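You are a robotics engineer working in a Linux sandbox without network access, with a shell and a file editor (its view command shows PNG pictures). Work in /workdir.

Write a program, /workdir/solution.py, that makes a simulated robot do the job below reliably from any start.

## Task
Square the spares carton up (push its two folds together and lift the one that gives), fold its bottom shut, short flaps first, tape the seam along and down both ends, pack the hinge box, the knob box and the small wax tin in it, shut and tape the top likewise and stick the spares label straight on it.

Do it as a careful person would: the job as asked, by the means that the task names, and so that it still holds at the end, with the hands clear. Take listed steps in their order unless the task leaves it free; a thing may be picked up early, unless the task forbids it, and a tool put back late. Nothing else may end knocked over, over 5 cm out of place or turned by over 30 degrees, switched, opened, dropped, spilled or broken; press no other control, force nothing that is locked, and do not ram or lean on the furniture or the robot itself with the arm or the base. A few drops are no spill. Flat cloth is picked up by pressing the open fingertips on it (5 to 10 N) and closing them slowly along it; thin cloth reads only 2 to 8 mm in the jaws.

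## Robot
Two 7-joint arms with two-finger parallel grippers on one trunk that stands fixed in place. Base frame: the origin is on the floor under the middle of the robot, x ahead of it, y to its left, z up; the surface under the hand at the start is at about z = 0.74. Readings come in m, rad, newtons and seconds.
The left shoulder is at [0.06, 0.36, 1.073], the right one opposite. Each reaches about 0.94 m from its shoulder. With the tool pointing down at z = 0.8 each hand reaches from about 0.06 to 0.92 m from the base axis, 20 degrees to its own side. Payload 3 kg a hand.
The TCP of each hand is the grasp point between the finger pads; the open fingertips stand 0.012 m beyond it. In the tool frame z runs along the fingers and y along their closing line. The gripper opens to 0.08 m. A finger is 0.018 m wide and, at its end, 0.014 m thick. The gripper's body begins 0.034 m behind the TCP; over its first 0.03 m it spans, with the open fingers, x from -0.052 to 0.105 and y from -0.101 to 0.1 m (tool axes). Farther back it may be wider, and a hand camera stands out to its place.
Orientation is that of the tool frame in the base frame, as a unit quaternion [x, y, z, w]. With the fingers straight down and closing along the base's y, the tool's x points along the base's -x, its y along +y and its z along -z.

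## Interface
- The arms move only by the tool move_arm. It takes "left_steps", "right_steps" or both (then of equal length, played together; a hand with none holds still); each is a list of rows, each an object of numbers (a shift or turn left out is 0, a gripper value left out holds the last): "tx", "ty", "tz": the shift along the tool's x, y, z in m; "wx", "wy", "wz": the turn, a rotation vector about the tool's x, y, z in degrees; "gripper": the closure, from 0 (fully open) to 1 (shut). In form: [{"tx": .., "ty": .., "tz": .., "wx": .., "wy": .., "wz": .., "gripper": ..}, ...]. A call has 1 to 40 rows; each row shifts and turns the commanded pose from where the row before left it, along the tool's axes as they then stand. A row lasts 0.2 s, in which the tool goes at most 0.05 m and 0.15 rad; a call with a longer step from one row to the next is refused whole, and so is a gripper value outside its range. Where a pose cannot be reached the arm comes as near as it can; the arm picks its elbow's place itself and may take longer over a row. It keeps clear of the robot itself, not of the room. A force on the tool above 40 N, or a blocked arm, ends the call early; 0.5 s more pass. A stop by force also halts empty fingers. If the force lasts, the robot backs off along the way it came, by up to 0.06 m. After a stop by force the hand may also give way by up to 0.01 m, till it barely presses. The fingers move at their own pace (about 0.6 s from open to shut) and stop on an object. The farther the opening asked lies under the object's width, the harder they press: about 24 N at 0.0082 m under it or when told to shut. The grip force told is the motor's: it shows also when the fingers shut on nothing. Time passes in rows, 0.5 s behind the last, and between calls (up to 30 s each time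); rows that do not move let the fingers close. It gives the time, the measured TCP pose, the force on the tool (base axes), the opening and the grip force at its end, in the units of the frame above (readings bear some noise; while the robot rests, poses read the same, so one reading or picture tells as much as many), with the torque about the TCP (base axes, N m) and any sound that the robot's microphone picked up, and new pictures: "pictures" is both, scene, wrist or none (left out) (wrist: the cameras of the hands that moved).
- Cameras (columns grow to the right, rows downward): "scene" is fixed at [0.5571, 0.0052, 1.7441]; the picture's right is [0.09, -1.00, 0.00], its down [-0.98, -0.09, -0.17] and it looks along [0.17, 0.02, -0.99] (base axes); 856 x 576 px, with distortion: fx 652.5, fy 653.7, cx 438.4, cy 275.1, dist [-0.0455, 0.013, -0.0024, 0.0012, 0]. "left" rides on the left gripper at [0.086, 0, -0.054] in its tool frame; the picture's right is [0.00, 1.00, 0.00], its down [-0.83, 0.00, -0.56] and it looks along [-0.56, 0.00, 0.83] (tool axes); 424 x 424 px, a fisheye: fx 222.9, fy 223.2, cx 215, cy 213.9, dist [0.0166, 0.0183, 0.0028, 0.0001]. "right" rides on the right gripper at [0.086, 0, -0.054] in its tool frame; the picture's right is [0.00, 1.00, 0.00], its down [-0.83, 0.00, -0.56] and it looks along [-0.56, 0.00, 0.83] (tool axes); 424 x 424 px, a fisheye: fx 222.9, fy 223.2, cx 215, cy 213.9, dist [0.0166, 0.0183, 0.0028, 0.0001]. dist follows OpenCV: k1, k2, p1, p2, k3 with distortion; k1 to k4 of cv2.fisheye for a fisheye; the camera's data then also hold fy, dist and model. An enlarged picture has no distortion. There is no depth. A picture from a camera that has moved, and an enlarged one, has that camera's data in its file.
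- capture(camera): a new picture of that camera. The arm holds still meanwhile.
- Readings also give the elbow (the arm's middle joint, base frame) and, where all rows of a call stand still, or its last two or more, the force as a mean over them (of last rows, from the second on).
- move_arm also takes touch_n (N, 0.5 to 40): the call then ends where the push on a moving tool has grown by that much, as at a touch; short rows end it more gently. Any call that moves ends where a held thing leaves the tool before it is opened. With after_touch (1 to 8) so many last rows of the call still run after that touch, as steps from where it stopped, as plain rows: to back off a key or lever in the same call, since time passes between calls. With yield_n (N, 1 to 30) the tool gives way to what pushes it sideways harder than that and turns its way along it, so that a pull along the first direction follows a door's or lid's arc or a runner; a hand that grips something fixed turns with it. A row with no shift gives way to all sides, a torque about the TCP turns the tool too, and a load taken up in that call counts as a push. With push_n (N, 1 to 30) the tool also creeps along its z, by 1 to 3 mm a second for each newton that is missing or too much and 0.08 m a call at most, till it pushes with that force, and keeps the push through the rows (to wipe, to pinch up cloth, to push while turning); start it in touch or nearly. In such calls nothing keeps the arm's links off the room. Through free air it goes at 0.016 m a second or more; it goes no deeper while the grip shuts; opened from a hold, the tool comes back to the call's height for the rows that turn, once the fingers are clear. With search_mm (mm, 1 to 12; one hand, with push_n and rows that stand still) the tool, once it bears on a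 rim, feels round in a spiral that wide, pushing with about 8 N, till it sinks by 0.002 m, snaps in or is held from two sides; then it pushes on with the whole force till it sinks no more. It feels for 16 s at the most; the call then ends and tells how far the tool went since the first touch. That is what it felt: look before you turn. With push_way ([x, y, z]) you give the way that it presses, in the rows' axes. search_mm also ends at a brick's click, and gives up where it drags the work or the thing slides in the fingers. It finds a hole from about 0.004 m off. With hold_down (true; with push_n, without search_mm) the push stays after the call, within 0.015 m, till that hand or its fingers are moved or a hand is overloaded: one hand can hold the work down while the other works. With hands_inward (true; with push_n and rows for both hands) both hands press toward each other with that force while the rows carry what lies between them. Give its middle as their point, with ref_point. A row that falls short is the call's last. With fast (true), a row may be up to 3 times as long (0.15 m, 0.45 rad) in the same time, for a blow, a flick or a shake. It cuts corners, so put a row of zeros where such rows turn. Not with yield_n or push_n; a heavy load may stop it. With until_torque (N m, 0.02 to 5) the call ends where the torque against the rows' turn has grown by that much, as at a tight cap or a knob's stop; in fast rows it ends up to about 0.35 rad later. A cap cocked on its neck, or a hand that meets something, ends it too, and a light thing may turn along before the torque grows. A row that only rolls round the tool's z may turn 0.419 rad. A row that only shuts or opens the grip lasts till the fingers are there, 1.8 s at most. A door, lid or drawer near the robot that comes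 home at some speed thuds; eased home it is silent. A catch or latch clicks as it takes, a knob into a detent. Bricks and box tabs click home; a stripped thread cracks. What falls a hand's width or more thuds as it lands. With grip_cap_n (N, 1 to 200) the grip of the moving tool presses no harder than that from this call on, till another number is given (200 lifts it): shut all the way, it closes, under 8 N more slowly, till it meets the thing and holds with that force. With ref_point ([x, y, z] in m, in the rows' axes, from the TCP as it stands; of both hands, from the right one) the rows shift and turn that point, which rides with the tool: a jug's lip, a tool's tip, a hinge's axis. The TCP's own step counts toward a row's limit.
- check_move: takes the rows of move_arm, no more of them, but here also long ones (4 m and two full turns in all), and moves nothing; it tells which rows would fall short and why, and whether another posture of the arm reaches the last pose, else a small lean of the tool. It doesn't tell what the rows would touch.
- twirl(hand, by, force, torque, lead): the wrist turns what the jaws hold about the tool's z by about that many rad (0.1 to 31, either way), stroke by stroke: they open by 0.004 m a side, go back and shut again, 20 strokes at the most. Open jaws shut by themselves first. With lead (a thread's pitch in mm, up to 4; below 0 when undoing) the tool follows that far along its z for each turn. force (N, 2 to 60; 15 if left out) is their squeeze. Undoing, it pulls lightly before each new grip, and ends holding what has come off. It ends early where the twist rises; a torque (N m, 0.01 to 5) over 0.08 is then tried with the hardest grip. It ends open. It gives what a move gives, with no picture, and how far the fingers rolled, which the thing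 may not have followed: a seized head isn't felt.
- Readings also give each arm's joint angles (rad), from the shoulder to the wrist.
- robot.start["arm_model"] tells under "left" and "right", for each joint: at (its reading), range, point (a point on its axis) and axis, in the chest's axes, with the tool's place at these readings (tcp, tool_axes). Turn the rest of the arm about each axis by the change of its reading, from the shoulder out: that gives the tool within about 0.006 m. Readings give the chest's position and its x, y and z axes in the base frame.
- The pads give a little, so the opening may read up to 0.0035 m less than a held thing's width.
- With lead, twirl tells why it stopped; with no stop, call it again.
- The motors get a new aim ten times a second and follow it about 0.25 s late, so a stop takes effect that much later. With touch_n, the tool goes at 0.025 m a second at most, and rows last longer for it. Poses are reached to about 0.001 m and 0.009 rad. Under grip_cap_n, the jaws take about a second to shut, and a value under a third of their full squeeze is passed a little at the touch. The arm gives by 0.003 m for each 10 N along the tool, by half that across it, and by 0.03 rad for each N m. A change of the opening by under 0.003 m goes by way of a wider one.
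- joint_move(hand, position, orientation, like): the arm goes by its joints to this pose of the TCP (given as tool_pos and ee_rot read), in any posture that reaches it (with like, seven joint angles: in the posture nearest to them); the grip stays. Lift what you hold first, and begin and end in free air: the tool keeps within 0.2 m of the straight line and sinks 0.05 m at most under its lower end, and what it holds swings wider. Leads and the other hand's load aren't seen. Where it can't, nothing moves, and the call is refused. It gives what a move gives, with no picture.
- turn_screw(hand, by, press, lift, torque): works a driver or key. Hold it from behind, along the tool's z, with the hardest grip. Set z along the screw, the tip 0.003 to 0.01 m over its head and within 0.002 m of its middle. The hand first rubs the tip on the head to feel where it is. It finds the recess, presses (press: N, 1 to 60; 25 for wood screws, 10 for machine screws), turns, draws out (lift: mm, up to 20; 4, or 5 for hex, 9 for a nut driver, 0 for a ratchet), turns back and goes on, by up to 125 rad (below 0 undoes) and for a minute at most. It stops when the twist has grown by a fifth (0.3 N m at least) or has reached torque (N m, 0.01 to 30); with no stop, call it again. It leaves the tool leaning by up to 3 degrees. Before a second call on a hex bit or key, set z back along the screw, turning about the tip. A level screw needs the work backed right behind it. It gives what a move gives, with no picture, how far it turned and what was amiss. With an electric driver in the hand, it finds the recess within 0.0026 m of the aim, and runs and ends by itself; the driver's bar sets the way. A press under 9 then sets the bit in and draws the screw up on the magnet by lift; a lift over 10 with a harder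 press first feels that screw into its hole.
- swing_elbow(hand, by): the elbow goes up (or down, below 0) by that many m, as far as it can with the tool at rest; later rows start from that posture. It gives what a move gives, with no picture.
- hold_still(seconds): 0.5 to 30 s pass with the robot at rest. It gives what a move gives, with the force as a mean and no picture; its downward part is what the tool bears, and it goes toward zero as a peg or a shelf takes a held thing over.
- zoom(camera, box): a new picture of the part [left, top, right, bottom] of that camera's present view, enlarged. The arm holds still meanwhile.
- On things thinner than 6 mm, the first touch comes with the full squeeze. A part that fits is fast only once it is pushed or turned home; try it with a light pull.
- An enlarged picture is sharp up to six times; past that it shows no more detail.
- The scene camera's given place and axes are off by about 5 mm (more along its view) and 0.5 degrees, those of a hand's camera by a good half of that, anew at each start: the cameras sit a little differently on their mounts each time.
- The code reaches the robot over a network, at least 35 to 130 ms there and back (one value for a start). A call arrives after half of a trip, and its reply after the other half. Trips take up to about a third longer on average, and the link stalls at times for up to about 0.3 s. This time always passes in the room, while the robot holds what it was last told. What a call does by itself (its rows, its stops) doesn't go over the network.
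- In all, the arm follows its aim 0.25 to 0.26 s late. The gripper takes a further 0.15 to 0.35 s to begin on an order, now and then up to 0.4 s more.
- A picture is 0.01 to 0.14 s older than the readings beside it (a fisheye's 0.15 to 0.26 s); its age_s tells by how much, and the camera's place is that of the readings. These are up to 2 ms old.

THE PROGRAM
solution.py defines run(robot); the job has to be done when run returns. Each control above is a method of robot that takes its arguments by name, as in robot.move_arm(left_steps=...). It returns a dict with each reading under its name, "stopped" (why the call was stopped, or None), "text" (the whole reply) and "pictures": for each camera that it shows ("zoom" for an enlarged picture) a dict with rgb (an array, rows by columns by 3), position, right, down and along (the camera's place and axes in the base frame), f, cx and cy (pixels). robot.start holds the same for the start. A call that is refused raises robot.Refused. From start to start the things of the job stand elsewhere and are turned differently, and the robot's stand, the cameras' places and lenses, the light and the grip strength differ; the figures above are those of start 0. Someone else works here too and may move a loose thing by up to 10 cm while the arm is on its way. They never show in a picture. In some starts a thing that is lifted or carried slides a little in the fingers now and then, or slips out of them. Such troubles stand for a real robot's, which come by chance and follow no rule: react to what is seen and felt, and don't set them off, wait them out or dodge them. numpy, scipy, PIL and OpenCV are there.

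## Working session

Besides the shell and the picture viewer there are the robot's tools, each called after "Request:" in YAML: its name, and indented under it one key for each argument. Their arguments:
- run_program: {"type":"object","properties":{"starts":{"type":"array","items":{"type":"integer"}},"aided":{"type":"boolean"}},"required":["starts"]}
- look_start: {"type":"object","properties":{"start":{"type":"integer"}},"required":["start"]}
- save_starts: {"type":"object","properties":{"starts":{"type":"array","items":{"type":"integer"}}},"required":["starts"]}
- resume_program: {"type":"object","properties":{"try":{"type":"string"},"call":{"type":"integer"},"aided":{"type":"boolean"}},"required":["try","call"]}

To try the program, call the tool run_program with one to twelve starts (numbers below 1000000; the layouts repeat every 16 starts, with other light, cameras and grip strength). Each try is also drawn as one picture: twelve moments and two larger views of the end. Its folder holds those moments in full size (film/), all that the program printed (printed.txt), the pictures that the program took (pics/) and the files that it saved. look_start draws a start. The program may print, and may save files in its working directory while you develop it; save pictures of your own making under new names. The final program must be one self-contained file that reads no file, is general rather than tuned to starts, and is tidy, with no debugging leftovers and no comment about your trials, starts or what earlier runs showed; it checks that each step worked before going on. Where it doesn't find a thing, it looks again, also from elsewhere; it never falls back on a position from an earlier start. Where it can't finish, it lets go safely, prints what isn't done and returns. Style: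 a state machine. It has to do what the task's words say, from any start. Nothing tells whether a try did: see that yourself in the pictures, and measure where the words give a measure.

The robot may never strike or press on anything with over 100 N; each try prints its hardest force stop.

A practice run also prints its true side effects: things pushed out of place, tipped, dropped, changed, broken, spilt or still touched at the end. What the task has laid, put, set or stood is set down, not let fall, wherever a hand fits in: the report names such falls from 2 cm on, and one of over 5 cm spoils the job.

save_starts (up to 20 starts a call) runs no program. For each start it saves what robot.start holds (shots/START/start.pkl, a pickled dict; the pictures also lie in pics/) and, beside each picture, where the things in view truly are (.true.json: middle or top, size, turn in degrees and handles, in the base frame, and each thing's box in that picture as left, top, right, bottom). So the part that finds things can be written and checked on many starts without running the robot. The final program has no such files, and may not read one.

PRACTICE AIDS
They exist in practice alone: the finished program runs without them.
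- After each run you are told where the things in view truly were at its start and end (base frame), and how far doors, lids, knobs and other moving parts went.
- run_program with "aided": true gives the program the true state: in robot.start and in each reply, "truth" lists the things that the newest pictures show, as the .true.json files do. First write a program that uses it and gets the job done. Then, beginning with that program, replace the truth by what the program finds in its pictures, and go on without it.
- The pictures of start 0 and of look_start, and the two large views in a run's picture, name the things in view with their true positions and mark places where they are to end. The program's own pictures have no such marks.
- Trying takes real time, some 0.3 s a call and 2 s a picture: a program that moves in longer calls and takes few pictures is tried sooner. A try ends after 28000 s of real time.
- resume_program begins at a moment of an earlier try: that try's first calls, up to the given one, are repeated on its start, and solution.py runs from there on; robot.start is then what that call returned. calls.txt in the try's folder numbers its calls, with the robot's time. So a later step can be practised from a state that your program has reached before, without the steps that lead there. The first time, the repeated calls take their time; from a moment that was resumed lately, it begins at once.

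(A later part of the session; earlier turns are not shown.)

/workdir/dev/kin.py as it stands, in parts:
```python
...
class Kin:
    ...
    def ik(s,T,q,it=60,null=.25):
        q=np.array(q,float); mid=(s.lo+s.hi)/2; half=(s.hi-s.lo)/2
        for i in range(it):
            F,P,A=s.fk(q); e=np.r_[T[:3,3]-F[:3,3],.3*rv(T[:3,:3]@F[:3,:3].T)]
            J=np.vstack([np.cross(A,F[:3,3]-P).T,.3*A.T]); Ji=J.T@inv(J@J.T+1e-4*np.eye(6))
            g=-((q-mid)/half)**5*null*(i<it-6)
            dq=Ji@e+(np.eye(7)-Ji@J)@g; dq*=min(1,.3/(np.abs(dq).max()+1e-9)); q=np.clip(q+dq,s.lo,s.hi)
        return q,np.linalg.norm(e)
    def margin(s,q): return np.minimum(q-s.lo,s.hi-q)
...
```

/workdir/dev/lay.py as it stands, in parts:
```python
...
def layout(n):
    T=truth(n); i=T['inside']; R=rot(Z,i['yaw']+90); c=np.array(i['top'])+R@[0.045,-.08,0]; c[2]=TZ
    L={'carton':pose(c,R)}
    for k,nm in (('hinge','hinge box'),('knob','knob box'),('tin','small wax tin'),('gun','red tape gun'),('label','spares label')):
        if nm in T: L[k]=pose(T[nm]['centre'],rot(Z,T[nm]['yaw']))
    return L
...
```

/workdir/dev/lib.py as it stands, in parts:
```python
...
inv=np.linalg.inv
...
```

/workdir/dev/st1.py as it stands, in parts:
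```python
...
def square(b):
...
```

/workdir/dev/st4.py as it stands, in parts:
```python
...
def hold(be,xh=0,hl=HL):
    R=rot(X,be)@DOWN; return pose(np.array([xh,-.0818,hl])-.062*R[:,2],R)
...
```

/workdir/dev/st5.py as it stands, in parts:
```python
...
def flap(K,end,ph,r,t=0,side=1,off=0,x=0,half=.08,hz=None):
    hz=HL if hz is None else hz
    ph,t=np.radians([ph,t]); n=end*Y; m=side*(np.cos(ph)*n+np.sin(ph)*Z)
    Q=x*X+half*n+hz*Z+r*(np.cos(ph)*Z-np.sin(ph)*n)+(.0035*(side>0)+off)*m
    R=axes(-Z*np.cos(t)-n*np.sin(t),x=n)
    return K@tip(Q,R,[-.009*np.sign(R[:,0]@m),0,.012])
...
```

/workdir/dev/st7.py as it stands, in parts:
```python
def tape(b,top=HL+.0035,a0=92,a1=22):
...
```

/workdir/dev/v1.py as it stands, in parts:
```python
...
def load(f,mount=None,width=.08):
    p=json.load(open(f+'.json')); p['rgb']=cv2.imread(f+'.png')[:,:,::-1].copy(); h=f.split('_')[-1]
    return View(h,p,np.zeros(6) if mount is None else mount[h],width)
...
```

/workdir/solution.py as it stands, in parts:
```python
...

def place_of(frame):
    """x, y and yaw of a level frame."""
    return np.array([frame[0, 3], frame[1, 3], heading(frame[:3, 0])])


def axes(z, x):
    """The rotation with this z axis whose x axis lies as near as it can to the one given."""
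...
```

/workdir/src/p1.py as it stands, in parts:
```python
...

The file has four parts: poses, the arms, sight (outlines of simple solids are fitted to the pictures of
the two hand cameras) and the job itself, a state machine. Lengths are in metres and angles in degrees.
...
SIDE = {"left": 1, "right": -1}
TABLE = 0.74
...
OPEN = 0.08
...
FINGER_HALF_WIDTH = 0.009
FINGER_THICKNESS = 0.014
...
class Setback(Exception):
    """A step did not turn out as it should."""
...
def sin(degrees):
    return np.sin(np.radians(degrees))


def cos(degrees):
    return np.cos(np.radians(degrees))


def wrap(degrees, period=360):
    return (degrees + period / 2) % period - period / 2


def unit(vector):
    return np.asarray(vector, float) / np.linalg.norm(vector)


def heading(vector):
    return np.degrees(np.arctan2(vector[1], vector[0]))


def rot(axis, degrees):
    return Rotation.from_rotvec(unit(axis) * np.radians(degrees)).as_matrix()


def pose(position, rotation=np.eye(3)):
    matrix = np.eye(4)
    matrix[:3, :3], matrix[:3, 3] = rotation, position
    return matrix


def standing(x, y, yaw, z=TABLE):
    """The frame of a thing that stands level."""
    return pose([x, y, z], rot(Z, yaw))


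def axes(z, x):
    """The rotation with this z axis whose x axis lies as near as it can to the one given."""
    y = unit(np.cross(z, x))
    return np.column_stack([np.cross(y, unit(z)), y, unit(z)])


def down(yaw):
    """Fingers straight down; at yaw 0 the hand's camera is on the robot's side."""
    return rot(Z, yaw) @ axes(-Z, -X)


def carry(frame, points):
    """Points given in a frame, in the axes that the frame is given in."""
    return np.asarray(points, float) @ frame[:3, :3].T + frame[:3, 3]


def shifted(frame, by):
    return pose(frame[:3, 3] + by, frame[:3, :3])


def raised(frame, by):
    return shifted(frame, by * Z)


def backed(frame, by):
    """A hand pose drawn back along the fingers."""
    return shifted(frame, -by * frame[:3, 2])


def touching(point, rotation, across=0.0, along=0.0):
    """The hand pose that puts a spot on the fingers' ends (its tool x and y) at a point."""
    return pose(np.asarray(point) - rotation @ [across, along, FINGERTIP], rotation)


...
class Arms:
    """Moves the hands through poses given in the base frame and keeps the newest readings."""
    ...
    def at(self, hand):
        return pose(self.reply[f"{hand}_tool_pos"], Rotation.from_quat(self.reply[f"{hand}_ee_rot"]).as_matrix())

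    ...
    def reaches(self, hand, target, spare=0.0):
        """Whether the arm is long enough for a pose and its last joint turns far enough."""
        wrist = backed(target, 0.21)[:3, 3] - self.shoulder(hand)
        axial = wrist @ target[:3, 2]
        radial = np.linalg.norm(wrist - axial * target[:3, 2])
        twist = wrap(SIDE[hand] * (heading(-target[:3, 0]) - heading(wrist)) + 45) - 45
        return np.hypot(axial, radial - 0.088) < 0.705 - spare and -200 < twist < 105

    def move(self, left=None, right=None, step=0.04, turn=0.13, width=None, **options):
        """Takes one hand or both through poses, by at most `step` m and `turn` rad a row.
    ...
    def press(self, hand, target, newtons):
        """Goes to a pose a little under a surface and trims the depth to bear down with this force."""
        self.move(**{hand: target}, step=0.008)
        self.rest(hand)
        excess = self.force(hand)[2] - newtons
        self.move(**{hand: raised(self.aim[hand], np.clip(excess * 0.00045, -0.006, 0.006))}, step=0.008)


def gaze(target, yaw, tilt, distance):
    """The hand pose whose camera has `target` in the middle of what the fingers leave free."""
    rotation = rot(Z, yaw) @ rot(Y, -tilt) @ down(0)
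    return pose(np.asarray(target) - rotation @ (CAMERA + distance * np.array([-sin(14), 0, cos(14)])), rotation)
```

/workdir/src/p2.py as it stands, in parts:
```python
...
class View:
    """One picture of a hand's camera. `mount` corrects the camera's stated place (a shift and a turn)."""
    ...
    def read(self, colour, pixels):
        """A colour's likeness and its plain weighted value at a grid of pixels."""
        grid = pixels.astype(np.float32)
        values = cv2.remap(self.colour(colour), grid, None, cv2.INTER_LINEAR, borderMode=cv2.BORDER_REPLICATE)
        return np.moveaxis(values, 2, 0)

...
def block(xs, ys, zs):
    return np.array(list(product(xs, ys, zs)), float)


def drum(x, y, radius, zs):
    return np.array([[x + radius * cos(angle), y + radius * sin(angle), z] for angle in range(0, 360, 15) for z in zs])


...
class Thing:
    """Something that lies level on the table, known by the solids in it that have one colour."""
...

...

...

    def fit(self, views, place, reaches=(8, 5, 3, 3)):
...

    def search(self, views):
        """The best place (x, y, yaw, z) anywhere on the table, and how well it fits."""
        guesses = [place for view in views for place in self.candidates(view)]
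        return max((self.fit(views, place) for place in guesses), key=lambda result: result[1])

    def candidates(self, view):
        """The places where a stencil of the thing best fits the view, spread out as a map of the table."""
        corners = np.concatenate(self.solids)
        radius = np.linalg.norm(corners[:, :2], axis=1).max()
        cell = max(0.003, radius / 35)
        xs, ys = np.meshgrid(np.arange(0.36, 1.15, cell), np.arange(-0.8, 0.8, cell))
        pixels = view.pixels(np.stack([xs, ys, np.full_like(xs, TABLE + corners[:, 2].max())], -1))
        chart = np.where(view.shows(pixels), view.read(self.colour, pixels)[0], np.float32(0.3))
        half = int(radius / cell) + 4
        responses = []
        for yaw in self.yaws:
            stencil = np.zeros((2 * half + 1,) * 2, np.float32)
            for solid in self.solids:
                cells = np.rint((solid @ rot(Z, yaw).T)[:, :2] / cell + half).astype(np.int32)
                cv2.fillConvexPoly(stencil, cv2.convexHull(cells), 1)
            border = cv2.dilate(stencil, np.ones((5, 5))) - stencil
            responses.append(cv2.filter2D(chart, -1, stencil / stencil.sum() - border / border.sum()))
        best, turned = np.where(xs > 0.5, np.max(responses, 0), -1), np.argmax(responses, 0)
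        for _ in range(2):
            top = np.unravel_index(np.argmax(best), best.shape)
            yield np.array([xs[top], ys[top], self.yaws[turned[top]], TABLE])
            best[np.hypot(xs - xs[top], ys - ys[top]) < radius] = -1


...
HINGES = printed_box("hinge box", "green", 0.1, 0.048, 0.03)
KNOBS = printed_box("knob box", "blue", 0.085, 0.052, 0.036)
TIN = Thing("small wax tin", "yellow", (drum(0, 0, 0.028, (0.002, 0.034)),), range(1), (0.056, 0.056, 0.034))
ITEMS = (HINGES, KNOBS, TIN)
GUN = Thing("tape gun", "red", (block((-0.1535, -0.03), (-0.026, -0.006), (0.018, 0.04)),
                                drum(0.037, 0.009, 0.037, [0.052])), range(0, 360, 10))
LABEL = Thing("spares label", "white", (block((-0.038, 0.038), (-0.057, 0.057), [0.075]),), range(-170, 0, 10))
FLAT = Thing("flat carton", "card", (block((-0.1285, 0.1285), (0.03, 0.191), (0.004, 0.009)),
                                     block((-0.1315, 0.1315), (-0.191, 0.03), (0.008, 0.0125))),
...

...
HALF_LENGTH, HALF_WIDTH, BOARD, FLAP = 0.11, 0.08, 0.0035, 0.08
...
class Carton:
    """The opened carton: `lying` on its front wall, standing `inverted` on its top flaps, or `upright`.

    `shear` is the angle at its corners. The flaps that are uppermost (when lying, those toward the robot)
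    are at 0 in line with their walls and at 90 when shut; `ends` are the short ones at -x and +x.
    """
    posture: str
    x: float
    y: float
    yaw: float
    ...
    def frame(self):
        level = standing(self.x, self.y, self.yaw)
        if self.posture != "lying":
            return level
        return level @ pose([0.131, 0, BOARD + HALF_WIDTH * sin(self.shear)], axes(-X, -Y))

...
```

```bash
cd /workdir
cd src; python3 - <<'E'
s=open('p2.py').read()
s=s.replace('''        return fit(views, self.colour, self.model, place, [0.02, 0.02, 10], reaches)''','''        return fit(views, self.colour, self.model, place, [0.02, 0.02, 10, 0.0001], reaches)''')
s=s.replace("self.yaws[turned[top]]])","self.yaws[turned[top]], TABLE])").replace("The best place (x, y, yaw) anywhere","The best place (x, y, yaw, z) anywhere")
s=s.replace("(-0.027, -0.007)","(-0.026, -0.006)").replace("drum(0.037, 0.008,","drum(0.037, 0.009,")
s=s.replace('''    def fit(self, views, place, reaches''','''    def gap(self, place, points):
        """How far points lie from the thing's footprint, seen from above."""
        local = (np.asarray(points)[..., :2] - place[:2]) @ rot(Z, place[2])[:2, :2]
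        return np.linalg.norm(np.maximum(np.abs(local) - np.array(self.size[:2]) / 2, 0), axis=-1)

    def rim(self, place, length=0.0, width=0.0):
        """Points round the footprint, made longer and wider by so much."""
        spots = block((-0.5, 0, 0.5), (-0.5, 0, 0.5), [0]) * np.add(self.size, (length, width, 0))
        return carry(standing(*place), spots)

    def fit(self, views, place, reaches''')
s=s.replace("(0.008, 0.0125))), range(-60, 61, 6))","(0.008, 0.0125))),\n             range(-60, 61, 6), (0.262, 0.38, 0.0125))")
open('p2.py','w').write(s)
s=open('p1.py').read()
s=s.replace('''    """x, y and yaw of a level frame."""
    return np.array([frame[0, 3], frame[1, 3], heading(frame[:3, 0])])


''','''XXX''').replace("def place_of(frame):\nXXX","")
open('p1.py','w').write(s)
E
cat > p3.py <<'E'
# ------------------------------------------------------------------------------- hand poses for the work

STATION_X = 0.64
TRAVEL_Z = 1.07
GUN_WEIGHT = 4.1
GUN_ROLLER = np.array([0.141, -0.05, 0.029])
GUN_GRASP = pose([-0.036, -0.016, 0.029], down(0))


def aloft(hand_pose, height=TRAVEL_Z):
    """The same pose, raised to a height from which the hand can travel."""
    return raised(hand_pose, max(height - hand_pose[2, 3], 0))


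def on_folds(flat, middle, left_rise, right_rise, squeeze, left_lean, right_lean):
    """Both hands, with their fingers' edges on the folds of a carton whose two lower walls rise in a V."""
    crease = np.array([0, middle, 0.004])
    left = crease + 2 * HALF_LENGTH * np.array([0, cos(left_rise), sin(left_rise)])
    right = crease + 2 * HALF_WIDTH * np.array([0, -cos(right_rise), sin(right_rise)])
    inward = squeeze * unit(right - left)
    return on_fold(flat, 1, left + inward, left_lean), on_fold(flat, -1, right - inward, right_lean)


def on_fold(flat, side, point, lean):
    return flat @ touching(point, rot(X, -side * lean) @ down(90 * side), across=FINGER_HALF_WIDTH)


def on_short_flap(carton, side, shear, fold, radius, off=0.0):
    """The open hand, leaning outward, with its inner finger on the outside of a short flap."""
    along = -np.array([cos(shear), sin(shear), 0])
    out = side * np.cross(along, Z)
    point = (-side * HALF_LENGTH * X + carton.short_hinge * Z + 0.01 * side * along
             + radius * (cos(fold) * Z - sin(fold) * out) + (BOARD + off) * (cos(fold) * out + sin(fold) * Z))
    rotation = axes(-cos(35) * Z - sin(35) * out, along)
    return carton.frame @ touching(point, rotation, along=-np.sign(rotation[:, 1] @ out) * (OPEN / 2 + FINGER_THICKNESS))


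def on_long_flap(carton, side, fold, radius, lean, off=0.0, inside=False):
    """The half open hand, leaning outward, with both fingers on one face of a long flap."""
    out = side * Y
    normal = (-1 if inside else 1) * (cos(fold) * out + sin(fold) * Z)
    point = (HALF_WIDTH * out + carton.long_hinge * Z + radius * (cos(fold) * Z - sin(fold) * out)
             + (off if inside else off + BOARD) * normal)
    rotation = axes(-cos(lean) * Z - sin(lean) * out, out)
    return carton.frame @ touching(point, rotation, across=-FINGER_HALF_WIDTH * np.sign(rotation[:, 0] @ normal))


def on_front_edge(carton, fold, radius):
    """The fingers' ends on the front flap's free edge: pushed there, the carton does not slide away."""
    point = np.array([0, -HALF_WIDTH, carton.long_hinge]) + rot(X, -fold) @ [0, -0.002, radius]
    return carton.frame @ touching(point, axes(sin(32) * Y - cos(32) * Z, -Y))


def with_gun(carton, x, height, slope, y=0.0):
    """The hand that holds the gun's roller at a point over the seam, the gun sloping down away from the robot."""
    forward, up = cos(slope) * X - sin(slope) * Z, sin(slope) * X + cos(slope) * Z
    rotation = np.column_stack([forward, up, np.cross(forward, up)])
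    return carton.frame @ pose([x, y, carton.top + height] - rotation @ GUN_ROLLER, rotation) @ GUN_GRASP


def on_long_walls(carton, height, roll, slope, gap):
    """Both open hands, pointing at each other, with their fingers' ends on the two long walls."""
    reach = HALF_WIDTH + BOARD + gap + FINGER_HALF_WIDTH * abs(sin(slope))
    height += FINGER_HALF_WIDTH * (1 - cos(slope))
    return tuple(carton.frame @ touching([0, side * reach, height],
                                         rot(Y, roll) @ rot(X, side * slope) @ axes(-side * Y, Z)) for side in (1, -1))


def in_carton(carton, x, height, roll):
    """The hand, which only just fits, inside the carton; a roll swings its fingers toward the near end."""
    return carton.frame @ pose([x - 0.068 * sin(roll), -0.022, height], rot(Y, roll) @ down(-90))


def pinching(frame, x, height, pitch, width=0.0):
    """The hand that slopes down along a frame's x, with the inner edge of its lower fingertip at a point."""
    rotation = axes(cos(pitch) * X - sin(pitch) * Z, -Y)
    return frame @ touching([x, 0, height], rotation, along=-np.sign(rotation[2, 1]) * width / 2)


# -------------------------------------------------------------------------------------------- the job

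class Job:
    """The state machine. Each state does one step, checks it and returns the state that follows."""

    TRIES = 4

    def __init__(self, robot):
        self.arms = Arms(robot)
        self.mounts = {hand: np.zeros(6) for hand in SIDE}
        self.places = {}
        self.held = {}
        self.carton = None
        self.station_y = None
        self.unpacked = list(ITEMS)
        self.undone = ["square the carton up", "fold the bottom shut", "tape the bottom", "pack the carton",
                       "fold the top shut", "tape the top", "stick the label on"]

    def run(self):
        state, setbacks = self.survey, {}
        while state:
            try:
                state = self.step(state)
            except (Setback, self.arms.robot.Refused) as setback:
                print(f"{state.__name__}: {setback}")
                setbacks[state] = setbacks.get(state, 0) + 1
                self.let_go()
                if setbacks[state] >= self.TRIES:
                    break
        print(f"Not done: {', '.join(self.undone)}." if self.undone else "The carton is packed, shut and labelled.")

    def step(self, state):
        return state()

    def tick_off(self, step):
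        if step in self.undone:
            self.undone.remove(step)

    def let_go(self):
        """Takes both hands up out of the work and sets down what they hold."""
        for hand in SIDE:
            try:
                thing, _ = self.held.get(hand, (None, None))
                if thing and self.arms.width(hand) < 0.015:
                    self.forget(hand)
                elif not thing and 0.001 < self.arms.width(hand) < 0.01:
                    self.arms.grip(hand, 0.03)
                self.arms.move(**{hand: aloft(self.arms.at(hand))}, step=0.02)
                if hand in self.held:
                    self.set_down(hand, self.places[thing])
            except (Setback, self.arms.robot.Refused) as setback:
                print(f"while letting go: {setback}")
        if self.carton:
            self.carton = replace(self.carton)

    def both(self, pairs, **options):
        """Moves the two hands together through (left, right) pairs of poses."""
        left, right = zip(*pairs)
        return self.arms.move(left, right, **options)

    # Looking.

    def views(self, width=None, **ways):
        """Takes hands to places and a picture from each."""
        self.arms.move(**ways, width=width)
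        self.arms.rest(*ways, pictures="wrist")
        pictures = self.arms.reply["pictures"]
        return [View(hand, pictures[hand], self.mounts[hand], self.arms.width(hand)) for hand in ways]

    def table_views(self, hands=tuple(SIDE)):
        """Ever new views of the whole table."""
        for x, y, yaw in ((0.72, 0.26, 0), (0.78, 0.42, -25), (0.78, 0.13, 0)):
            yield self.views(**{hand: [aloft(self.arms.at(hand)), gaze([x, y * SIDE[hand], TABLE], yaw * SIDE[hand], 12, 0.47)]
                                for hand in hands})

    def find(self, things, hands=tuple(SIDE)):
        """Searches the table for things, from more places if need be. Returns the first views."""
        missing, first = list(things), None
        for views in self.table_views(hands):
            first = first or views
            for thing in list(missing):
                place, score = thing.search(views)
                if score > 0.45:
                    self.places[thing] = place
                    missing.remove(thing)
            if not missing:
                return first
        raise Setback(f"the {missing[0].name} is not to be seen")

    def close_in(self, hand, thing, look_from, width):
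        """Looks at a thing from close by till it is seen to lie where the hand is aimed."""
        for _ in range(4):
            expected = self.places[thing]
            spot = look_from(expected)
            way = [aloft(spot, min(self.arms.at(hand)[2, 3], TRAVEL_Z)), spot]
            views = self.views(**{hand: way}, width=width)
            place, score = thing.fit(views, expected)
            if score < 0.6:
                place, score = max((place, score), thing.search(views), key=lambda result: result[1])
            if score < 0.45:
                self.find([thing], [hand] if self.held else SIDE)
                continue
            self.places[thing] = place
            if np.linalg.norm(place[:2] - expected[:2]) < 0.012:
                return place
        raise Setback(f"the {thing.name} could not be made out")

    def inspect(self, expected=None):
        """Looks at the opened carton with both cameras and brings its description up to date."""
        expected = expected or self.carton
        for swing in (60, 35):
            middle = [expected.x, expected.y, TABLE + 0.7 * expected.long_hinge]
            views = self.views(**{hand: [aloft(self.arms.at(hand)), gaze(middle, -swing * side, 27, 0.42)]
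                                  for hand, side in SIDE.items()})
            carton, score = expected.fit(views)
            for x, y in product((0, -0.06, 0.06), repeat=2):
                if score < 0.6 and (x or y):
                    other = replace(expected, x=expected.x + x, y=expected.y + y).fit(views)
                    carton, score = max((carton, score), other, key=lambda result: result[1])
            if score > 0.45:
                self.carton = carton
                return views
        raise Setback("the carton is not as it should be")

    # Handling loose things.

    def grasp_for(self, hand, item, place, most_lean=35):
        """The most upright grasp of an item that the arm reaches, or None."""
        centre = carry(standing(*place), [0, 0, item.size[2] - 0.004])
        away = heading(centre - self.arms.shoulder(hand))
        yaws = away + np.arange(0, 360, 30) if item is TIN else place[2] + np.array([0, 180])
        others = [other for other in self.unpacked if other is not item]
        for lean in range(0, most_lean + 1, 5):
            options = []
            for yaw in yaws:
                pitch, roll = lean * np.clip(2 * cos(away - yaw), -1, 1), min(lean, 12) * sin(away - yaw)
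                grasp = pose(centre + 0.0001 * lean * Z, rot(Z, yaw) @ rot(Y, -pitch) @ rot(X, roll) @ down(0))
                if pitch <= 20 and self.arms.reaches(hand, grasp, 0.005):
                    fingers = carry(grasp, [[0, -0.045, 0], [0, 0.045, 0]])
                    room = min([0.025] + [other.gap(self.places[other], fingers).min() for other in others])
                    options.append((room - 0.00002 * abs(wrap(yaw - away + 60 * SIDE[hand])), grasp))
            if options:
                return max(options, key=lambda option: option[0])[1]
        return None

    def pick_up(self, hand, thing, grasp_at, width):
        """Grasps a thing that is `width` wide and lifts it a little; `grasp_at` gives the grasp for its place."""
        def grasp_or_stop(place):
            if (grasp := grasp_at(place)) is None:
                raise Setback(f"the {thing.name} is out of reach")
            return grasp

        place = self.close_in(hand, thing, lambda place: backed(grasp_or_stop(place), 0.12), OPEN)
        grasp = grasp_or_stop(place)
        self.arms.move(**{hand: backed(grasp, 0.035)}, step=0.025, width=width + 0.022)
        if self.arms.move(**{hand: grasp}, step=0.01, touch_n=8):
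            raise Setback(f"the fingers came down on something by the {thing.name}")
        if abs(self.arms.grip(hand, 0) - width) > 0.005:
            self.arms.grip(hand, OPEN)
            raise Setback(f"the fingers missed the {thing.name}")
        self.held[hand] = thing, np.linalg.inv(standing(*place)) @ self.arms.at(hand)
        self.arms.load[hand] = GUN_WEIGHT if thing is GUN else 1.3
        self.arms.move(**{hand: raised(grasp, 0.06)}, step=0.012)
        if self.arms.width(hand) < width - 0.006:
            raise Setback(f"the {thing.name} slipped out")

    def forget(self, hand):
        self.held.pop(hand, None)
        self.arms.load[hand] = 0.0

    def release(self, hand):
        """Opens the fingers just enough to leave what they hold."""
        self.forget(hand)
        self.arms.grip(hand, self.arms.width(hand) + 0.016)

    def set_down(self, hand, place):
        thing, grasp = self.held[hand]
        target = standing(*place) @ grasp
        self.arms.move(**{hand: [aloft(target, self.arms.at(hand)[2, 3]), raised(target, 0.025)]}, step=0.03, turn=0.1)
        self.arms.move(**{hand: raised(target, -0.006)}, touch_n=1.5 + self.arms.load[hand] * 0.6)
        self.release(hand)
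        self.places[thing] = place
        self.arms.move(**{hand: backed(self.arms.at(hand), 0.09)}, step=0.025)

    def room_at(self, item, place):
        """How far an item at a place, with fingers at its sides, would be from the other things."""
        rim = np.concatenate([item.rim(place), item.rim(place, -item.size[0], 0.04)])
        others = [(other, self.places[other]) for other in (*self.unpacked, FLAT) if other is not item]
        return min(other.gap(where, rim).min() for other, where in others)

    def is_parked(self, item, place):
        """Whether an item is out of the way of the work and can be picked from straight above."""
        return (item.rim(place)[:, 1].min() > self.station_y + 0.24
                and FLAT.gap(self.places[FLAT], item.rim(place)).min() > 0.025
                and self.grasp_for("left", item, place, 5) is not None)

    def parking_place(self, item):
        """The roomiest place to the left of the work for the item that the left hand holds."""
        now, shoulder = self.places[item], self.arms.shoulder("left")
        options = []
        for x, y, turn in product(np.arange(0.57, 0.83, 0.025), np.arange(0.28, 0.46, 0.025), (0, 40, -40)):
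            y += self.station_y
            place = np.array([x, y, now[2] + turn + heading([x, y] - shoulder[:2]) - heading(now[:2] - shoulder[:2]), TABLE])
            rim = item.rim(place)
            if rim[:, 0].min() > 0.53 and self.station_y + 0.25 < rim[:, 1].min() and rim[:, 1].max() < self.station_y + 0.49:
                cost = 0.02 * np.linalg.norm(place[:2] - now[:2]) + 0.00005 * abs(turn)
                options.append((cost - min(self.room_at(item, place), 0.045), place))
        for _, place in sorted(options, key=lambda option: option[0]):
            if (self.arms.reaches("left", standing(*place) @ self.held["left"][1], 0.01) and self.is_parked(item, place)
                    and self.grasp_for("left", item, place + [0.01, 0, 0, 0], 0) is not None):
                return place
        raise Setback(f"there is no room for the {item.name}")

    def pull_nearer(self, item):
        """Slides an item that is too far off to be grasped toward the robot, with the fingertips on its lid."""
        hand = min(SIDE, key=lambda hand: np.linalg.norm(self.places[item][:2] - self.arms.shoulder(hand)[:2]))

        def contact(place):
            away = heading(place[:2] - self.arms.shoulder(hand)[:2])
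            for forward, lean in product((0.006, -0.002, -0.01, -0.016), (30, 45)):
                spot = standing(*place[:2], away, place[3]) @ touching(
                    [forward, 0, item.size[2]], rot(Y, -lean) @ down(180), across=-FINGER_HALF_WIDTH)
                if self.arms.reaches(hand, spot):
                    return spot
            raise Setback(f"the {item.name} is out of reach")

        def merit(shift):
            graspable = self.grasp_for(hand, item, place + 0.8 * shift, 30) is not None
            return graspable, min(self.room_at(item, place + shift), 0.01) - 0.05 * np.linalg.norm(shift)

        self.arms.move(**{hand: pose(self.arms.at(hand)[:3, 3], down(-60 * SIDE[hand]))})
        place = self.close_in(hand, item, lambda place: backed(contact(place), 0.12), OPEN)
        back = heading(self.arms.shoulder(hand)[:2] - place[:2])
        shift = max((length * np.array([cos(back + swerve), sin(back + swerve), 0, 0])
                     for length in (0.03, 0.045, 0.06, 0.08) for swerve in (0, 30, -30, 55, -55)), key=merit)
        spot = contact(place)
        self.arms.move(**{hand: raised(spot, 0.015)}, step=0.025, width=0)
        self.arms.press(hand, raised(spot, -0.002), 4)
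        self.arms.move(**{hand: shifted(self.arms.aim[hand], [*shift[:2], 0])}, step=0.008)
        self.arms.move(**{hand: backed(raised(self.arms.aim[hand], 0.02), 0.06)}, step=0.02)
        self.places[item] = place + shift

    def turn_to(self, hand, target):
        """Lifts a hand and turns it toward a pose the way round that its wrist allows."""
        here = self.arms.at(hand)
        middle = heading(here[:3, 3] - self.arms.shoulder(hand)) - 45 * SIDE[hand]
        start, end = (wrap(heading(-frame[:3, 0]) - middle) for frame in (here, target))
        if abs(end - start) > 140:
            spot = aloft(here, TABLE + 0.17)[:3, 3]
            self.arms.move(**{hand: [pose(spot, here[:3, :3]), pose(spot, down(middle + (start + end) / 2))]})

    # The states.

    def survey(self):
        """Finds everything, learns from the flat carton how the cameras sit and chooses where to work."""
        views = self.find([FLAT, GUN, LABEL, *ITEMS])
        x, y = self.places[FLAT][:2]
        for reach, yaw, tilt in ((0.17, 70, -8), (0, -60, 27)):
            views += self.views(**{hand: gaze([x, y + reach * side, TABLE + 0.04], yaw * side, tilt, 0.42)
                                   for hand, side in SIDE.items()})
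        numbers, score = fit(views, FLAT.colour, FLAT.model, [*self.places[FLAT], *np.zeros(12)],
                             [0.02, 0.02, 5, 0.0001] + ([0.002] * 3 + [0.004] * 3) * 2, (6, 4, 3, 3), aligning=True)
        if score < 0.55:
            raise Setback("the views of the flat carton do not agree")
        self.places[FLAT] = numbers[:4]
        for hand, mount in zip(SIDE, numbers[4:].reshape(2, 6)):
            self.mounts[hand][:] = mount
        roller = carry(standing(*self.places[GUN]), [[0.141, -0.05, 0], [0.037, 0.008, 0]])[:, 1] + [0.013, 0.054]
        feeder = carry(standing(*self.places[LABEL]), block((-0.06, 0.06), (-0.03, 0.085), [0]))[:, 1]
        self.station_y = max(roller.max() + 0.27, feeder.max() + 0.24, -0.05)
        return self.clear_space

    def clear_space(self):
        """Brings the things to be packed to the left of the work and within easy reach, the nearest first."""
        waiting = [item for item in ITEMS if not self.is_parked(item, self.places[item])]
        if not waiting:
            return self.place_flat
        item = min(waiting, key=lambda item: self.places[item][0])
        hand = next((hand for hand in SIDE if self.grasp_for(hand, item, self.places[item]) is not None), None)
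        for idle in set(SIDE) - {hand or "left"}:
            self.stand_by(idle)
        if hand is None:
            self.pull_nearer(item)
            return self.clear_space
        self.pick_up(hand, item, lambda place: self.grasp_for(hand, item, place), item.size[1])
        if hand == "left":
            self.set_down(hand, self.parking_place(item))
        else:
            x, y, _ = carry(standing(*self.places[FLAT]), [0, -0.03, 0])
            self.set_down(hand, np.array([x, y, self.places[item][2], TABLE + FLAT.size[2]]))
        return self.clear_space

    def stand_by(self, hand):
        side = SIDE[hand]
        self.arms.move(**{hand: [aloft(self.arms.at(hand)),
                                 pose([0.55, self.station_y + 0.36 * side, 1.1], down(-50 * side))]})

    def look_at_flat(self):
        x, y = self.places[FLAT][:2]
        views = self.views(**{hand: [aloft(self.arms.at(hand), TABLE + 0.2), gaze([x, y + 0.12 * side, TABLE], 0, 8, 0.34)]
                              for hand, side in SIDE.items()})
        place, score = FLAT.fit(views, self.places[FLAT])
        if score < 0.6:
            place, score = max((place, score), FLAT.search(views), key=lambda result: result[1])
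        if score < 0.45:
            self.find([FLAT])
        else:
            self.places[FLAT] = place
        return self.places[FLAT]

    def place_flat(self):
        """Slides the flat carton to the station, square to the robot."""
        target = np.array([STATION_X + 0.005, self.station_y, 0, TABLE])

        def hands(place, height):
            return [standing(*place) @ touching([0, 0.135 * side, top + height], down(60 * side))
                    for side, top in ((1, 0.009), (-1, 0.0125))]

        for _ in range(3):
            place = self.look_at_flat()
            if np.linalg.norm(place[:2] - target[:2]) < 0.012 and abs(place[2]) < 4:
                return self.square_up
            self.both([hands(place, 0.03)], width=0.04)
            self.both([hands(place, -0.003)], step=0.008)
            self.both([hands(target, -0.003)], step=0.012)
            self.both([hands(target, 0.03)], step=0.02)
            self.places[FLAT] = target
        raise Setback("the flat carton will not slide")

    def square_up(self):
        """Pushes the two folds together, lifts the left one, which gives, and works the tube past square."""
        flat = standing(*self.places[FLAT])

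        def at_folds(gap, left_height=0.0, right_height=0.0):
            return (on_fold(flat, 1, [0, 0.19 + gap, 0.003 + left_height], 5),
                    on_fold(flat, -1, [0, -0.19 - gap, 0.0095 + right_height], 7))

        self.both([at_folds(0.012, 0.035, 0.035)], width=0.04)
        self.both([at_folds(0.012)], step=0.008)
        self.both([at_folds(0.009)], step=0.008)
        self.both([at_folds(-0.012)], step=0.004)
        self.both([at_folds(-0.0125, 0.03)], step=0.004)
        self.both([on_folds(flat, *row) for row in (
            (-0.03, 11, 6, 0.007, 5, 12), (-0.03, 15, 13, 0.005, 10, 20), (-0.03, 21, 21, 0.004, 16, 28),
            (-0.03, 28, 28, 0.003, 22, 35), (-0.03, 36, 35, 0.002, 28, 40), (-0.03, 45, 43, 0.002, 33, 44),
            (-0.03, 54, 50, 0.002, 38, 45), (-0.03, 68, 67, 0.002, 45, 45))], step=0.014)
        self.both([on_folds(flat, -0.04, 50, 52, 0.001, 35, 45), on_folds(flat, -0.06, 35, 50, 0.001, 28, 45)], step=0.014)
        left, right = on_folds(flat, -0.09, 5, 50, 0.001, 22, 45)
        self.both([on_folds(flat, -0.08, 20, 50, 0.001, 24, 45), (left, right)], step=0.014)
        self.arms.move(right=shifted(right, [0, -0.06, -0.01]), step=0.008)
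        self.arms.move(left=shifted(left, [0, 0.03, 0]), step=0.008)
        self.both([(pose([0.6, self.places[FLAT][1] + 0.26, 1.02], down(45)),
                    pose([0.6, self.places[FLAT][1] - 0.3, 1.05], down(-45)))])
        x, y, yaw, _ = self.places[FLAT]
        self.inspect(Carton("lying", x, y - 0.03, yaw, shear=55))
        return self.stand_up

    def stand_up(self):
        """Pinches the upper bottom flap and tips the tube away from the robot, so that it stands bottom up."""
        tube = self.carton
        height = 2 * HALF_WIDTH * sin(tube.shear) + 1.5 * BOARD
        hinge, pivot = np.array([-0.051, -HALF_WIDTH * cos(tube.shear), height]), np.array([0.13, 0, 0])
        start = np.array([tube.x, tube.y, tube.yaw])
        end = np.array([STATION_X - 0.133 - height / 2, self.station_y, 0])

        def tipped(angle):
            rotation = rot(Y, angle / 2 - 45) @ down(90)
            spot = pivot + rot(Y, angle) @ (hinge - pivot) - 0.062 * rotation[:, 2]
            return standing(*(start + (end - start) * angle / 90)) @ pose(spot, rotation)

        pinch = standing(*start) @ pose(hinge + [-0.052, 0, 0.003], rot(Y, -45) @ down(90))
        self.stand_by("left")
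        self.arms.move(right=[shifted(pinch, [-0.06, 0, 0.08]), shifted(pinch, [-0.06, 0, 0])], width=0.056)
        self.arms.move(right=pinch, step=0.015)
        if not 0.0015 < self.arms.grip("right", 0) < 0.012:
            self.arms.grip("right", 0.056)
            self.arms.move(right=shifted(pinch, [-0.06, 0, 0]), step=0.015)
            raise Setback("the fingers missed the flap")
        self.arms.move(right=[tipped(angle) for angle in (0, 10, 20, 30, 45, 60, 75, 90)], step=0.025)
        self.arms.grip("right", 0.04)
        self.inspect(Carton("inverted", STATION_X, self.station_y, -90, shear=tube.shear + 4, back=-8))
        self.tick_off("square the carton up")
        return self.fold_short_flaps

    def fold_short_flaps(self):
        """Folds both short flaps in at once, well past level; that also pulls the tube square."""
        carton = self.carton

        def hands(fold, radius, off=0.0):
            squared = np.interp(fold, (0, 10, 20, 32, 45, 60, 75), (0, 0.1, 0.35, 0.6, 0.83, 0.93, 1))
            shear = carton.shear + squared * (90 - carton.shear)
            return [on_short_flap(carton, side, shear, fold, radius, off) for side in (1, -1)]

        ready = hands(0, 0.055, 0.02)
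        self.both([[raised(hand, 0.05) for hand in ready], ready], width=OPEN)
        self.both([hands(*row) for row in ((0, 0.055), (10, 0.055), (20, 0.055), (32, 0.055), (45, 0.055), (60, 0.053),
                                           (75, 0.05), (90, 0.048), (105, 0.048), (118, 0.05))], step=0.007)
        self.both([hands(105, 0.048), hands(90, 0.048), hands(70, 0.048), [raised(hand, 0.06) for hand in hands(70, 0.048)]],
                  step=0.012)
        self.inspect(replace(carton, shear=88, ends=(67, 67)))
        if abs(self.carton.shear - 90) > 10 or min(self.carton.ends) < 40:
            raise Setback("the short flaps did not stay folded")
        return self.turn_lengthwise

    def swivel(self, y, yaw):
        """Slides and turns the standing carton to a place by its front flap."""
        for _ in range(3):
            carton = self.carton
            start, end = np.array([carton.x, carton.y, carton.yaw]), np.array([STATION_X, y, yaw])
            if np.linalg.norm(end[:2] - start[:2]) < 0.02 and abs(end[2] - start[2]) < 6:
                return
            pinch = pose([0, -HALF_WIDTH - BOARD / 2, carton.long_hinge + 0.065], down(180))
            way = [standing(*(start + share * (end - start))) @ pinch for share in np.linspace(0, 1, 8)]
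            self.stand_by("left")
            self.arms.move(right=raised(way[0], 0.06), width=0.045)
            self.arms.move(right=way[0], step=0.015)
            if not 0.0015 < self.arms.grip("right", 0) < 0.012:
                raise Setback("the fingers missed the flap")
            self.arms.move(right=way, step=0.02, turn=0.1)
            self.arms.grip("right", 0.04)
            self.inspect(replace(carton, x=STATION_X, y=y, yaw=yaw))
        raise Setback("the carton will not turn")

    def turn_lengthwise(self):
        """Turns the seam to point away from the robot, the way that the tape will run."""
        self.swivel(min(self.station_y, max(self.station_y - 0.05, 0)), 0)
        return self.spread_back_flap if self.carton.back > -18 else self.fold_long_flaps

    def spread_back_flap(self):
        """Bends the back flap outward to make room for a hand, while the other hand steadies the carton."""
        carton = self.carton

        def hands(back, front, back_off=0.0, front_off=0.0):
            return (on_long_flap(carton, 1, back, 0.066, 12, back_off, inside=True),
                    on_long_flap(carton, -1, front, 0.045, 8, front_off, inside=True))

        ready = hands(max(carton.back, 0), max(carton.front, 0), 0.008, 0.012)
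        self.both([[raised(hand, 0.06) for hand in ready], ready], width=0.04)
        self.both([hands(*row) for row in ((0, 2), (-15, -5), (-30, -6), (-45, -6), (-65, -5))], step=0.012)
        self.both([hands(-65, 0, 0.04, 0.008)], step=0.012)
        self.inspect(replace(carton, front=-2, back=-29))
        if self.carton.back > -15:
            raise Setback("the back flap did not stay spread")
        return self.pack if self.unpacked and carton.posture == "upright" else self.fold_long_flaps

    def fold_long_flaps(self):
        """Holds the short flaps down till the front flap lies over them, then folds both long flaps flat."""
        carton = self.carton

        def holder(height, y=0.02):
            return carton.frame @ touching([0, y, carton.short_hinge + BOARD + height], down(-90))

        self.both([(holder(0.09), on_front_edge(carton, carton.front, 0.13)),
                   (holder(0.045), on_front_edge(carton, carton.front, 0.095))], width={"left": OPEN, "right": 0.04})
        self.arms.move(left=holder(-0.002), step=0.012)
        self.arms.move(right=[on_front_edge(carton, carton.front, radius) for radius in (0.09, 0.079)], step=0.006)
        self.arms.move(right=[on_front_edge(carton, fold, 0.078) for fold in (12, 24, 36)], step=0.008)
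        self.arms.move(left=[holder(0.02, 0.028), holder(0.06, 0.06), holder(0.1, 0.14)], step=0.015)
        ready = on_long_flap(carton, 1, carton.back, 0.07, 38, 0.015)
        self.both([(shifted(ready, [0, 0.02, 0.05]), self.arms.aim["right"]), (ready, on_long_flap(carton, -1, 38, 0.072, 34))],
                  width=0.04)
        self.arms.move(left=[on_long_flap(carton, 1, fold, 0.07, 38) for fold in (carton.back, -10, 10, 25, 40)], step=0.01)

        def hands(fold, radius, lean, off):
            return [on_long_flap(carton, side, fold, radius, lean, off) for side in (1, -1)]

        self.both([hands(55, 0.066, 40, 0), hands(70, 0.06, 40, -0.001), hands(80, 0.055, 40, -0.002),
                   hands(90, 0.052, 40, -0.003)], step=0.008)
        self.both([hands(70, 0.06, 40, 0), hands(45, 0.065, 40, 0.01), hands(20, 0.1, 30, 0.02)], step=0.02)
        self.inspect(replace(carton, shear=90, front=45, back=45, ends=(87, 87)))
        if min(self.carton.front, self.carton.back) < 30:
            raise Setback("the long flaps did not stay folded")
        self.tick_off("fold the top shut" if carton.posture == "upright" else "fold the bottom shut")
        return self.tape_seam

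    def hold_shut(self):
        """Comes down astride the seam with the left hand, closing its fingers as the flaps sink."""
        carton, radius = self.carton, 0.066

        def astride(height):
            return carton.frame @ touching([-0.035, 0, carton.top + height], rot(Y, -20) @ down(0), across=FINGER_HALF_WIDTH)

        def width(fold):
            return 2 * (HALF_WIDTH - radius * sin(fold) + BOARD * cos(fold))

        self.arms.move(left=[astride(0.11), astride(0.067)], width=width(40))
        for fold in (44, 54, 66, 80):
            self.arms.move(left=astride(radius * cos(fold)), step=0.005, width=width(fold))
        self.arms.press("left", astride(-0.005), 17)

    def tape_seam(self):
        """Rolls the gun up the far wall, along the seam and down the near wall, and tips it to cut the tape."""
        carton, arms = self.carton, self.arms

        def gun(x, height, slope, y=0.0):
            return with_gun(carton, x, height, slope, y)

        def beside_seam(height):
            return carton.frame @ touching([0, 0.06, carton.top + height], rot(X, -42) @ down(-90), across=FINGER_HALF_WIDTH)

        self.hold_shut()
        self.pick_up("right", GUN, lambda place: standing(*place) @ GUN_GRASP, 0.022)
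        rest = pose([0.62, self.places[GUN][1] + 0.06, 1.03], down(0))
        arms.move(right=[aloft(arms.at("right"), 0.97), rest, gun(0.145, 0.06, 45, -0.2), gun(0.145, 0.04, 92)], step=0.03, turn=0.1)
        arms.move(right=gun(0.138, -0.053, 92), step=0.02)
        arms.sounds = ""
        for wall in (0.12, 0.117, 0.114):
            arms.move(right=gun(wall, -0.053, 92), step=0.004)
            if "rip" in arms.sounds:
                break
        else:
            arms.move(right=gun(0.145, -0.053, 92), step=0.01)
            raise Setback("the tape did not take")
        corner = [gun(wall - 0.0085 + 0.008 * cos(angle), 0.001 + 0.008 * sin(angle), 92) for angle in (0, 30, 60, 90)]
        arms.move(right=[gun(wall, -0.001, 92), *corner, gun(0.1, 0.009, 92)], step=0.006)
        arms.move(right=gun(0.06, 0.009, 85), step=0.008)
        arms.move(left=[shifted(arms.aim["left"], [-0.01, 0, 0.05]), shifted(beside_seam(0.05), [-0.04, 0.03, 0]), beside_seam(0.02)])
        arms.press("left", beside_seam(-0.004), 16)
        arms.move(right=[gun(-0.02, 0.007, 55), gun(-0.1, 0.003, 22)], step=0.015)
        arms.move(right=[gun(x, height, 22) for x, height in ((-0.112, 0.003), (-0.122, 0), (-0.127, -0.007), (-0.124, -0.016),
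                                                              (-0.119, -0.02))], step=0.003)
        arms.move(right=gun(-0.119, -0.053, 22), step=0.006)
        arms.sounds = ""
        for slope in (40, 50, 56, 62, 70):
            arms.move(right=gun(-0.12 - 0.00045 * max(slope - 50, 0), -0.053, slope), step=0.008)
            if "snap" in arms.sounds:
                break
        arms.move(right=gun(-0.16, -0.053, slope), step=0.008)
        arms.move(right=[gun(-0.17, 0.06, 55), gun(-0.1, 0.08, 45, -0.15)], left=shifted(arms.aim["left"], [0, 0.04, 0.1]))
        arms.move(right=shifted(rest, [-0.07, 0, 0]), step=0.03, turn=0.1)
        self.set_down("right", self.places[GUN])
        self.inspect(replace(carton, front=90, back=90, ends=(90, 90)))
        if min(self.carton.front, self.carton.back) < 75:
            raise Setback("the tape does not hold the flaps")
        self.tick_off("tape the top" if carton.posture == "upright" else "tape the bottom")
        return self.stick_label if carton.posture == "upright" else self.turn_over

    def turn_over(self):
        """Squeezes the carton between both hands, lifts it and rolls it over onto its taped bottom."""
        carton, middle = self.carton, 0.075
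        grip = carton.top - middle + 0.002

        def hands(*args):
            return on_long_walls(carton, *args)

        self.both([[carton.frame @ pose([0, 0.17 * side, 0.3], down(-90 * side)) for side in (1, -1)],
                   hands(0.22, -180, -38, 0.04), hands(grip, -180, -38, 0.02)], width=OPEN)
        self.both([hands(grip, -180, -38, -0.005)], step=0.005)
        self.both([hands(grip + 0.03, -180, -38, -0.005)], step=0.01)
        self.both([hands(0.2, -180, 0, -0.0045)], step=0.02, turn=0.08)
        self.both([hands(0.2, roll, 0, -0.0045) for roll in (-135, -90, -45, 0)], turn=0.12)
        self.both([hands(middle + 0.03, 0, 24, -0.0045)], step=0.02, turn=0.08)
        self.both([hands(middle - 0.005, 0, 24, -0.0045)], touch_n=3)
        apart = [shifted(self.arms.at(hand), [0, 0.03 * side, 0.005]) for hand, side in SIDE.items()]
        self.both([apart], step=0.008)
        self.both([[raised(hand, 0.1) for hand in apart],
                   [carton.frame @ pose([0, 0.22 * side, 0.3], down(70 * side)) for side in (1, -1)]])
        self.inspect(Carton("upright", carton.x, carton.y, carton.yaw))
        return self.spread_back_flap

    def pack(self):
        """Puts the next item in: the boxes go to the two ends and the tin between them."""
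        item, carton, arms = self.unpacked[0], self.carton, self.arms
        x, roll = {HINGES: (0.007, 0), KNOBS: (0, 25), TIN: (0.002, 0)}[item]
        self.stand_by("right")
        self.pick_up("left", item, lambda place: self.grasp_for("left", item, place, 10), item.size[1])
        floor = 0.007 + item.size[2] - 0.004 + 0.025 * sin(roll)
        arms.move(left=[aloft(arms.at("left"), TABLE + 0.26), in_carton(carton, x, 0.26, roll), in_carton(carton, x, 0.2, roll)],
                  step=0.03)
        arms.move(left=in_carton(carton, x, floor - 0.004, roll), touch_n=4)
        if arms.at("left")[2, 3] > TABLE + floor + 0.045:
            raise Setback(f"the {item.name} does not go in")
        self.release("left")
        self.unpacked.remove(item)
        if item is not TIN:
            start, end, roll = (-0.003, 0.003, 25) if item is HINGES else (0.004, 0, 0)
            arms.move(left=[raised(arms.aim["left"], 0.03), in_carton(carton, start, 0.072, roll)], step=0.012)
            arms.grip("left", 0)
            arms.move(left=in_carton(carton, start, 0.04, roll), touch_n=6)
            arms.move(left=in_carton(carton, end, 0.04, 0), step=0.008, turn=0.08)
            arms.grip("left", OPEN)
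            arms.grip("left", 0.05)
        arms.move(left=[raised(arms.aim["left"], 0.02), in_carton(carton, 0, 0.21, 0)], step=0.02)
        self.inspect()
        if self.unpacked:
            return self.pack
        self.tick_off("pack the carton")
        return self.turn_crosswise

    def turn_crosswise(self):
        """Turns the packed carton so that each hand has a short flap before it."""
        self.swivel(self.station_y, -90)
        return self.fold_short_flaps

    def stick_label(self):
        return None


def run(robot):
    Job(robot).run()
E
cd ../dev; cat > dry.py <<'E'
# kinematic dry run with ideal perception
import sys,pickle
from kin import Kin
from lay import layout
import lib
src=''.join(open(f'/workdir/src/p{i}.py').read() for i in (1,2,3)); exec(src)
class Refused(Exception): pass
class Fake:
    Refused=Refused
    def __init__(s,n):
        st=pickle.load(open(f'/workdir/shots/{n}/start.pkl','rb')); s.start=st; s.k={h:Kin(h,st) for h in SIDE}; s.q={h:s.k[h].at for h in SIDE}
        s.T={h:pose(st[h+'_tool_pos'],Rotation.from_quat(st[h+'_ee_rot']).as_matrix()) for h in SIDE}; s.w=dict(left=.08,right=.08); s.t=0; s.state=''; s.worst={}; s.job=None; s.expect=.003
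    def move_arm(s,**kw):
        for h in SIDE:
            rows=kw.get(h+'_steps',[]); assert len(rows)<=40
            for r in rows:
                t=np.array([r.get(k,0) for k in('tx','ty','tz')]); w=np.radians([r.get(k,0) for k in('wx','wy','wz')]); assert np.linalg.norm(t)<=.05 and np.linalg.norm(w)<=.15,(t,w)
                s.T[h]=s.T[h]@pose(t,Rotation.from_rotvec(w).as_matrix())
                if 'gripper' in r: s.w[h]=max(.08*(1-r['gripper']),s.expect if len(rows)==1 else 0)
                if np.linalg.norm(t)+np.linalg.norm(w)>0:
                    s.q[h],e=s.k[h].ik(s.T[h],s.q[h],9,.1); m=s.k[h].margin(s.q[h]); key=(s.state,h)
                    if e>.004 and e>s.worst.get(key,(0,))[0]: s.worst[key]=(round(e,3),int(m.argmin()+1),round(m.min(),2),s.T[h][:3,3].round(2).tolist(),round(heading(-s.T[h][:3,0])))
        s.t+=.2*max(len(kw.get(h+'_steps',[])) for h in SIDE)+.6
        r={'stopped':None,'heard':'rip snap','chest position':s.start['chest position'],'pictures':{}}
        for h in SIDE: r.update({h+'_tool_pos':s.T[h][:3,3],h+'_ee_rot':Rotation.from_matrix(s.T[h][:3,:3]).as_quat(),h+'_ft_force':[0,0,0],h+'_grip_width':s.w[h]})
        return r
def dry(n):
    L=layout(n); R=Fake(n); pl=lambda T: np.array([T[0,3],T[1,3],heading(T[:3,0]),TABLE])
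    truth={FLAT:pl(L['carton']),GUN:pl(L['gun']),LABEL:pl(L['label']),HINGES:pl(L['hinge']),KNOBS:pl(L['knob']),TIN:pl(L['tin'])}
    Thing.search=lambda s,v: (truth[s],1); Thing.fit=lambda s,v,p,**k: (np.array(p),1); Carton.fit=lambda s,v:(s,1)
    globals()['fit']=lambda v,c,m,g,*a,**k:(np.array(g),1); log=[]
    class J(Job):
        def views(s,width=None,**w): s.arms.move(**w,width=width); s.arms.rest(*w); return []
        def step(s,st): R.state=st.__name__+('2' if s.carton and s.carton.posture=='upright' else ''); return st()
        def pick_up(s,h,t,g,w):
            R.expect=w; super().pick_up(h,t,g,w); R.expect=.003; G=s.held[h][1]
            if t is not GUN and 'clear' in R.state: log.append(f'{h[0]}:{t.name[:4]} lean{np.degrees(np.arccos(min(1,-G[2,2]))):.0f}')
        def set_down(s,h,p):
            if 'clear' in R.state: log.append(f'->({p[0]:.2f},{p[1]:.2f}) room{s.room_at(s.held[h][0],p)*1000:.0f}')
            super().set_down(h,p)
        def pull_nearer(s,i): p=s.places[i]; super().pull_nearer(i); log.append(f'pull {i.name[:4]} {(s.places[i]-p)[:2].round(2)} room{s.room_at(i,s.places[i])*1000:.0f}')
    j=J(R); j.run(); print(n,'ys %.2f t %.0f'%(j.station_y,R.t),' '.join(log))
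    for k,v in R.worst.items(): print('     ',k,*v)
for n in map(int,sys.argv[1:]): dry(n)
E
time python3 dry.py 0 3 2>&1 | cut -c1-200
```

```text
Traceback (most recent call last):
  File "/workdir/dev/dry.py", line 44, in <module>
    for n in map(int,sys.argv[1:]): dry(n)
                                    ~~~^^^
  File "/workdir/dev/dry.py", line 29, in dry
    truth={FLAT:pl(L['carton']),GUN:pl(L['gun']),LABEL:pl(L['label']),HINGES:pl(L['hinge']),KNOBS:pl(L['knob']),TIN:pl(L['tin'])}
          ^^^^^^^^^^^^^^^^^^^^^^^^^^^^^^^^^^^^^^^^^^^^^^^^^^^^^^^^^^^^^^^^^^^^^^^^^^^^^^^^^^^^^^^^^^^^^^^^^^^^^^^^^^^^^^^^^^^^^^^
  File "<string>", line 26, in __hash__
TypeError: unhashable type: 'numpy.ndarray'
real	0m2.068s
user	0m1.158s
sys	0m0.288s
```

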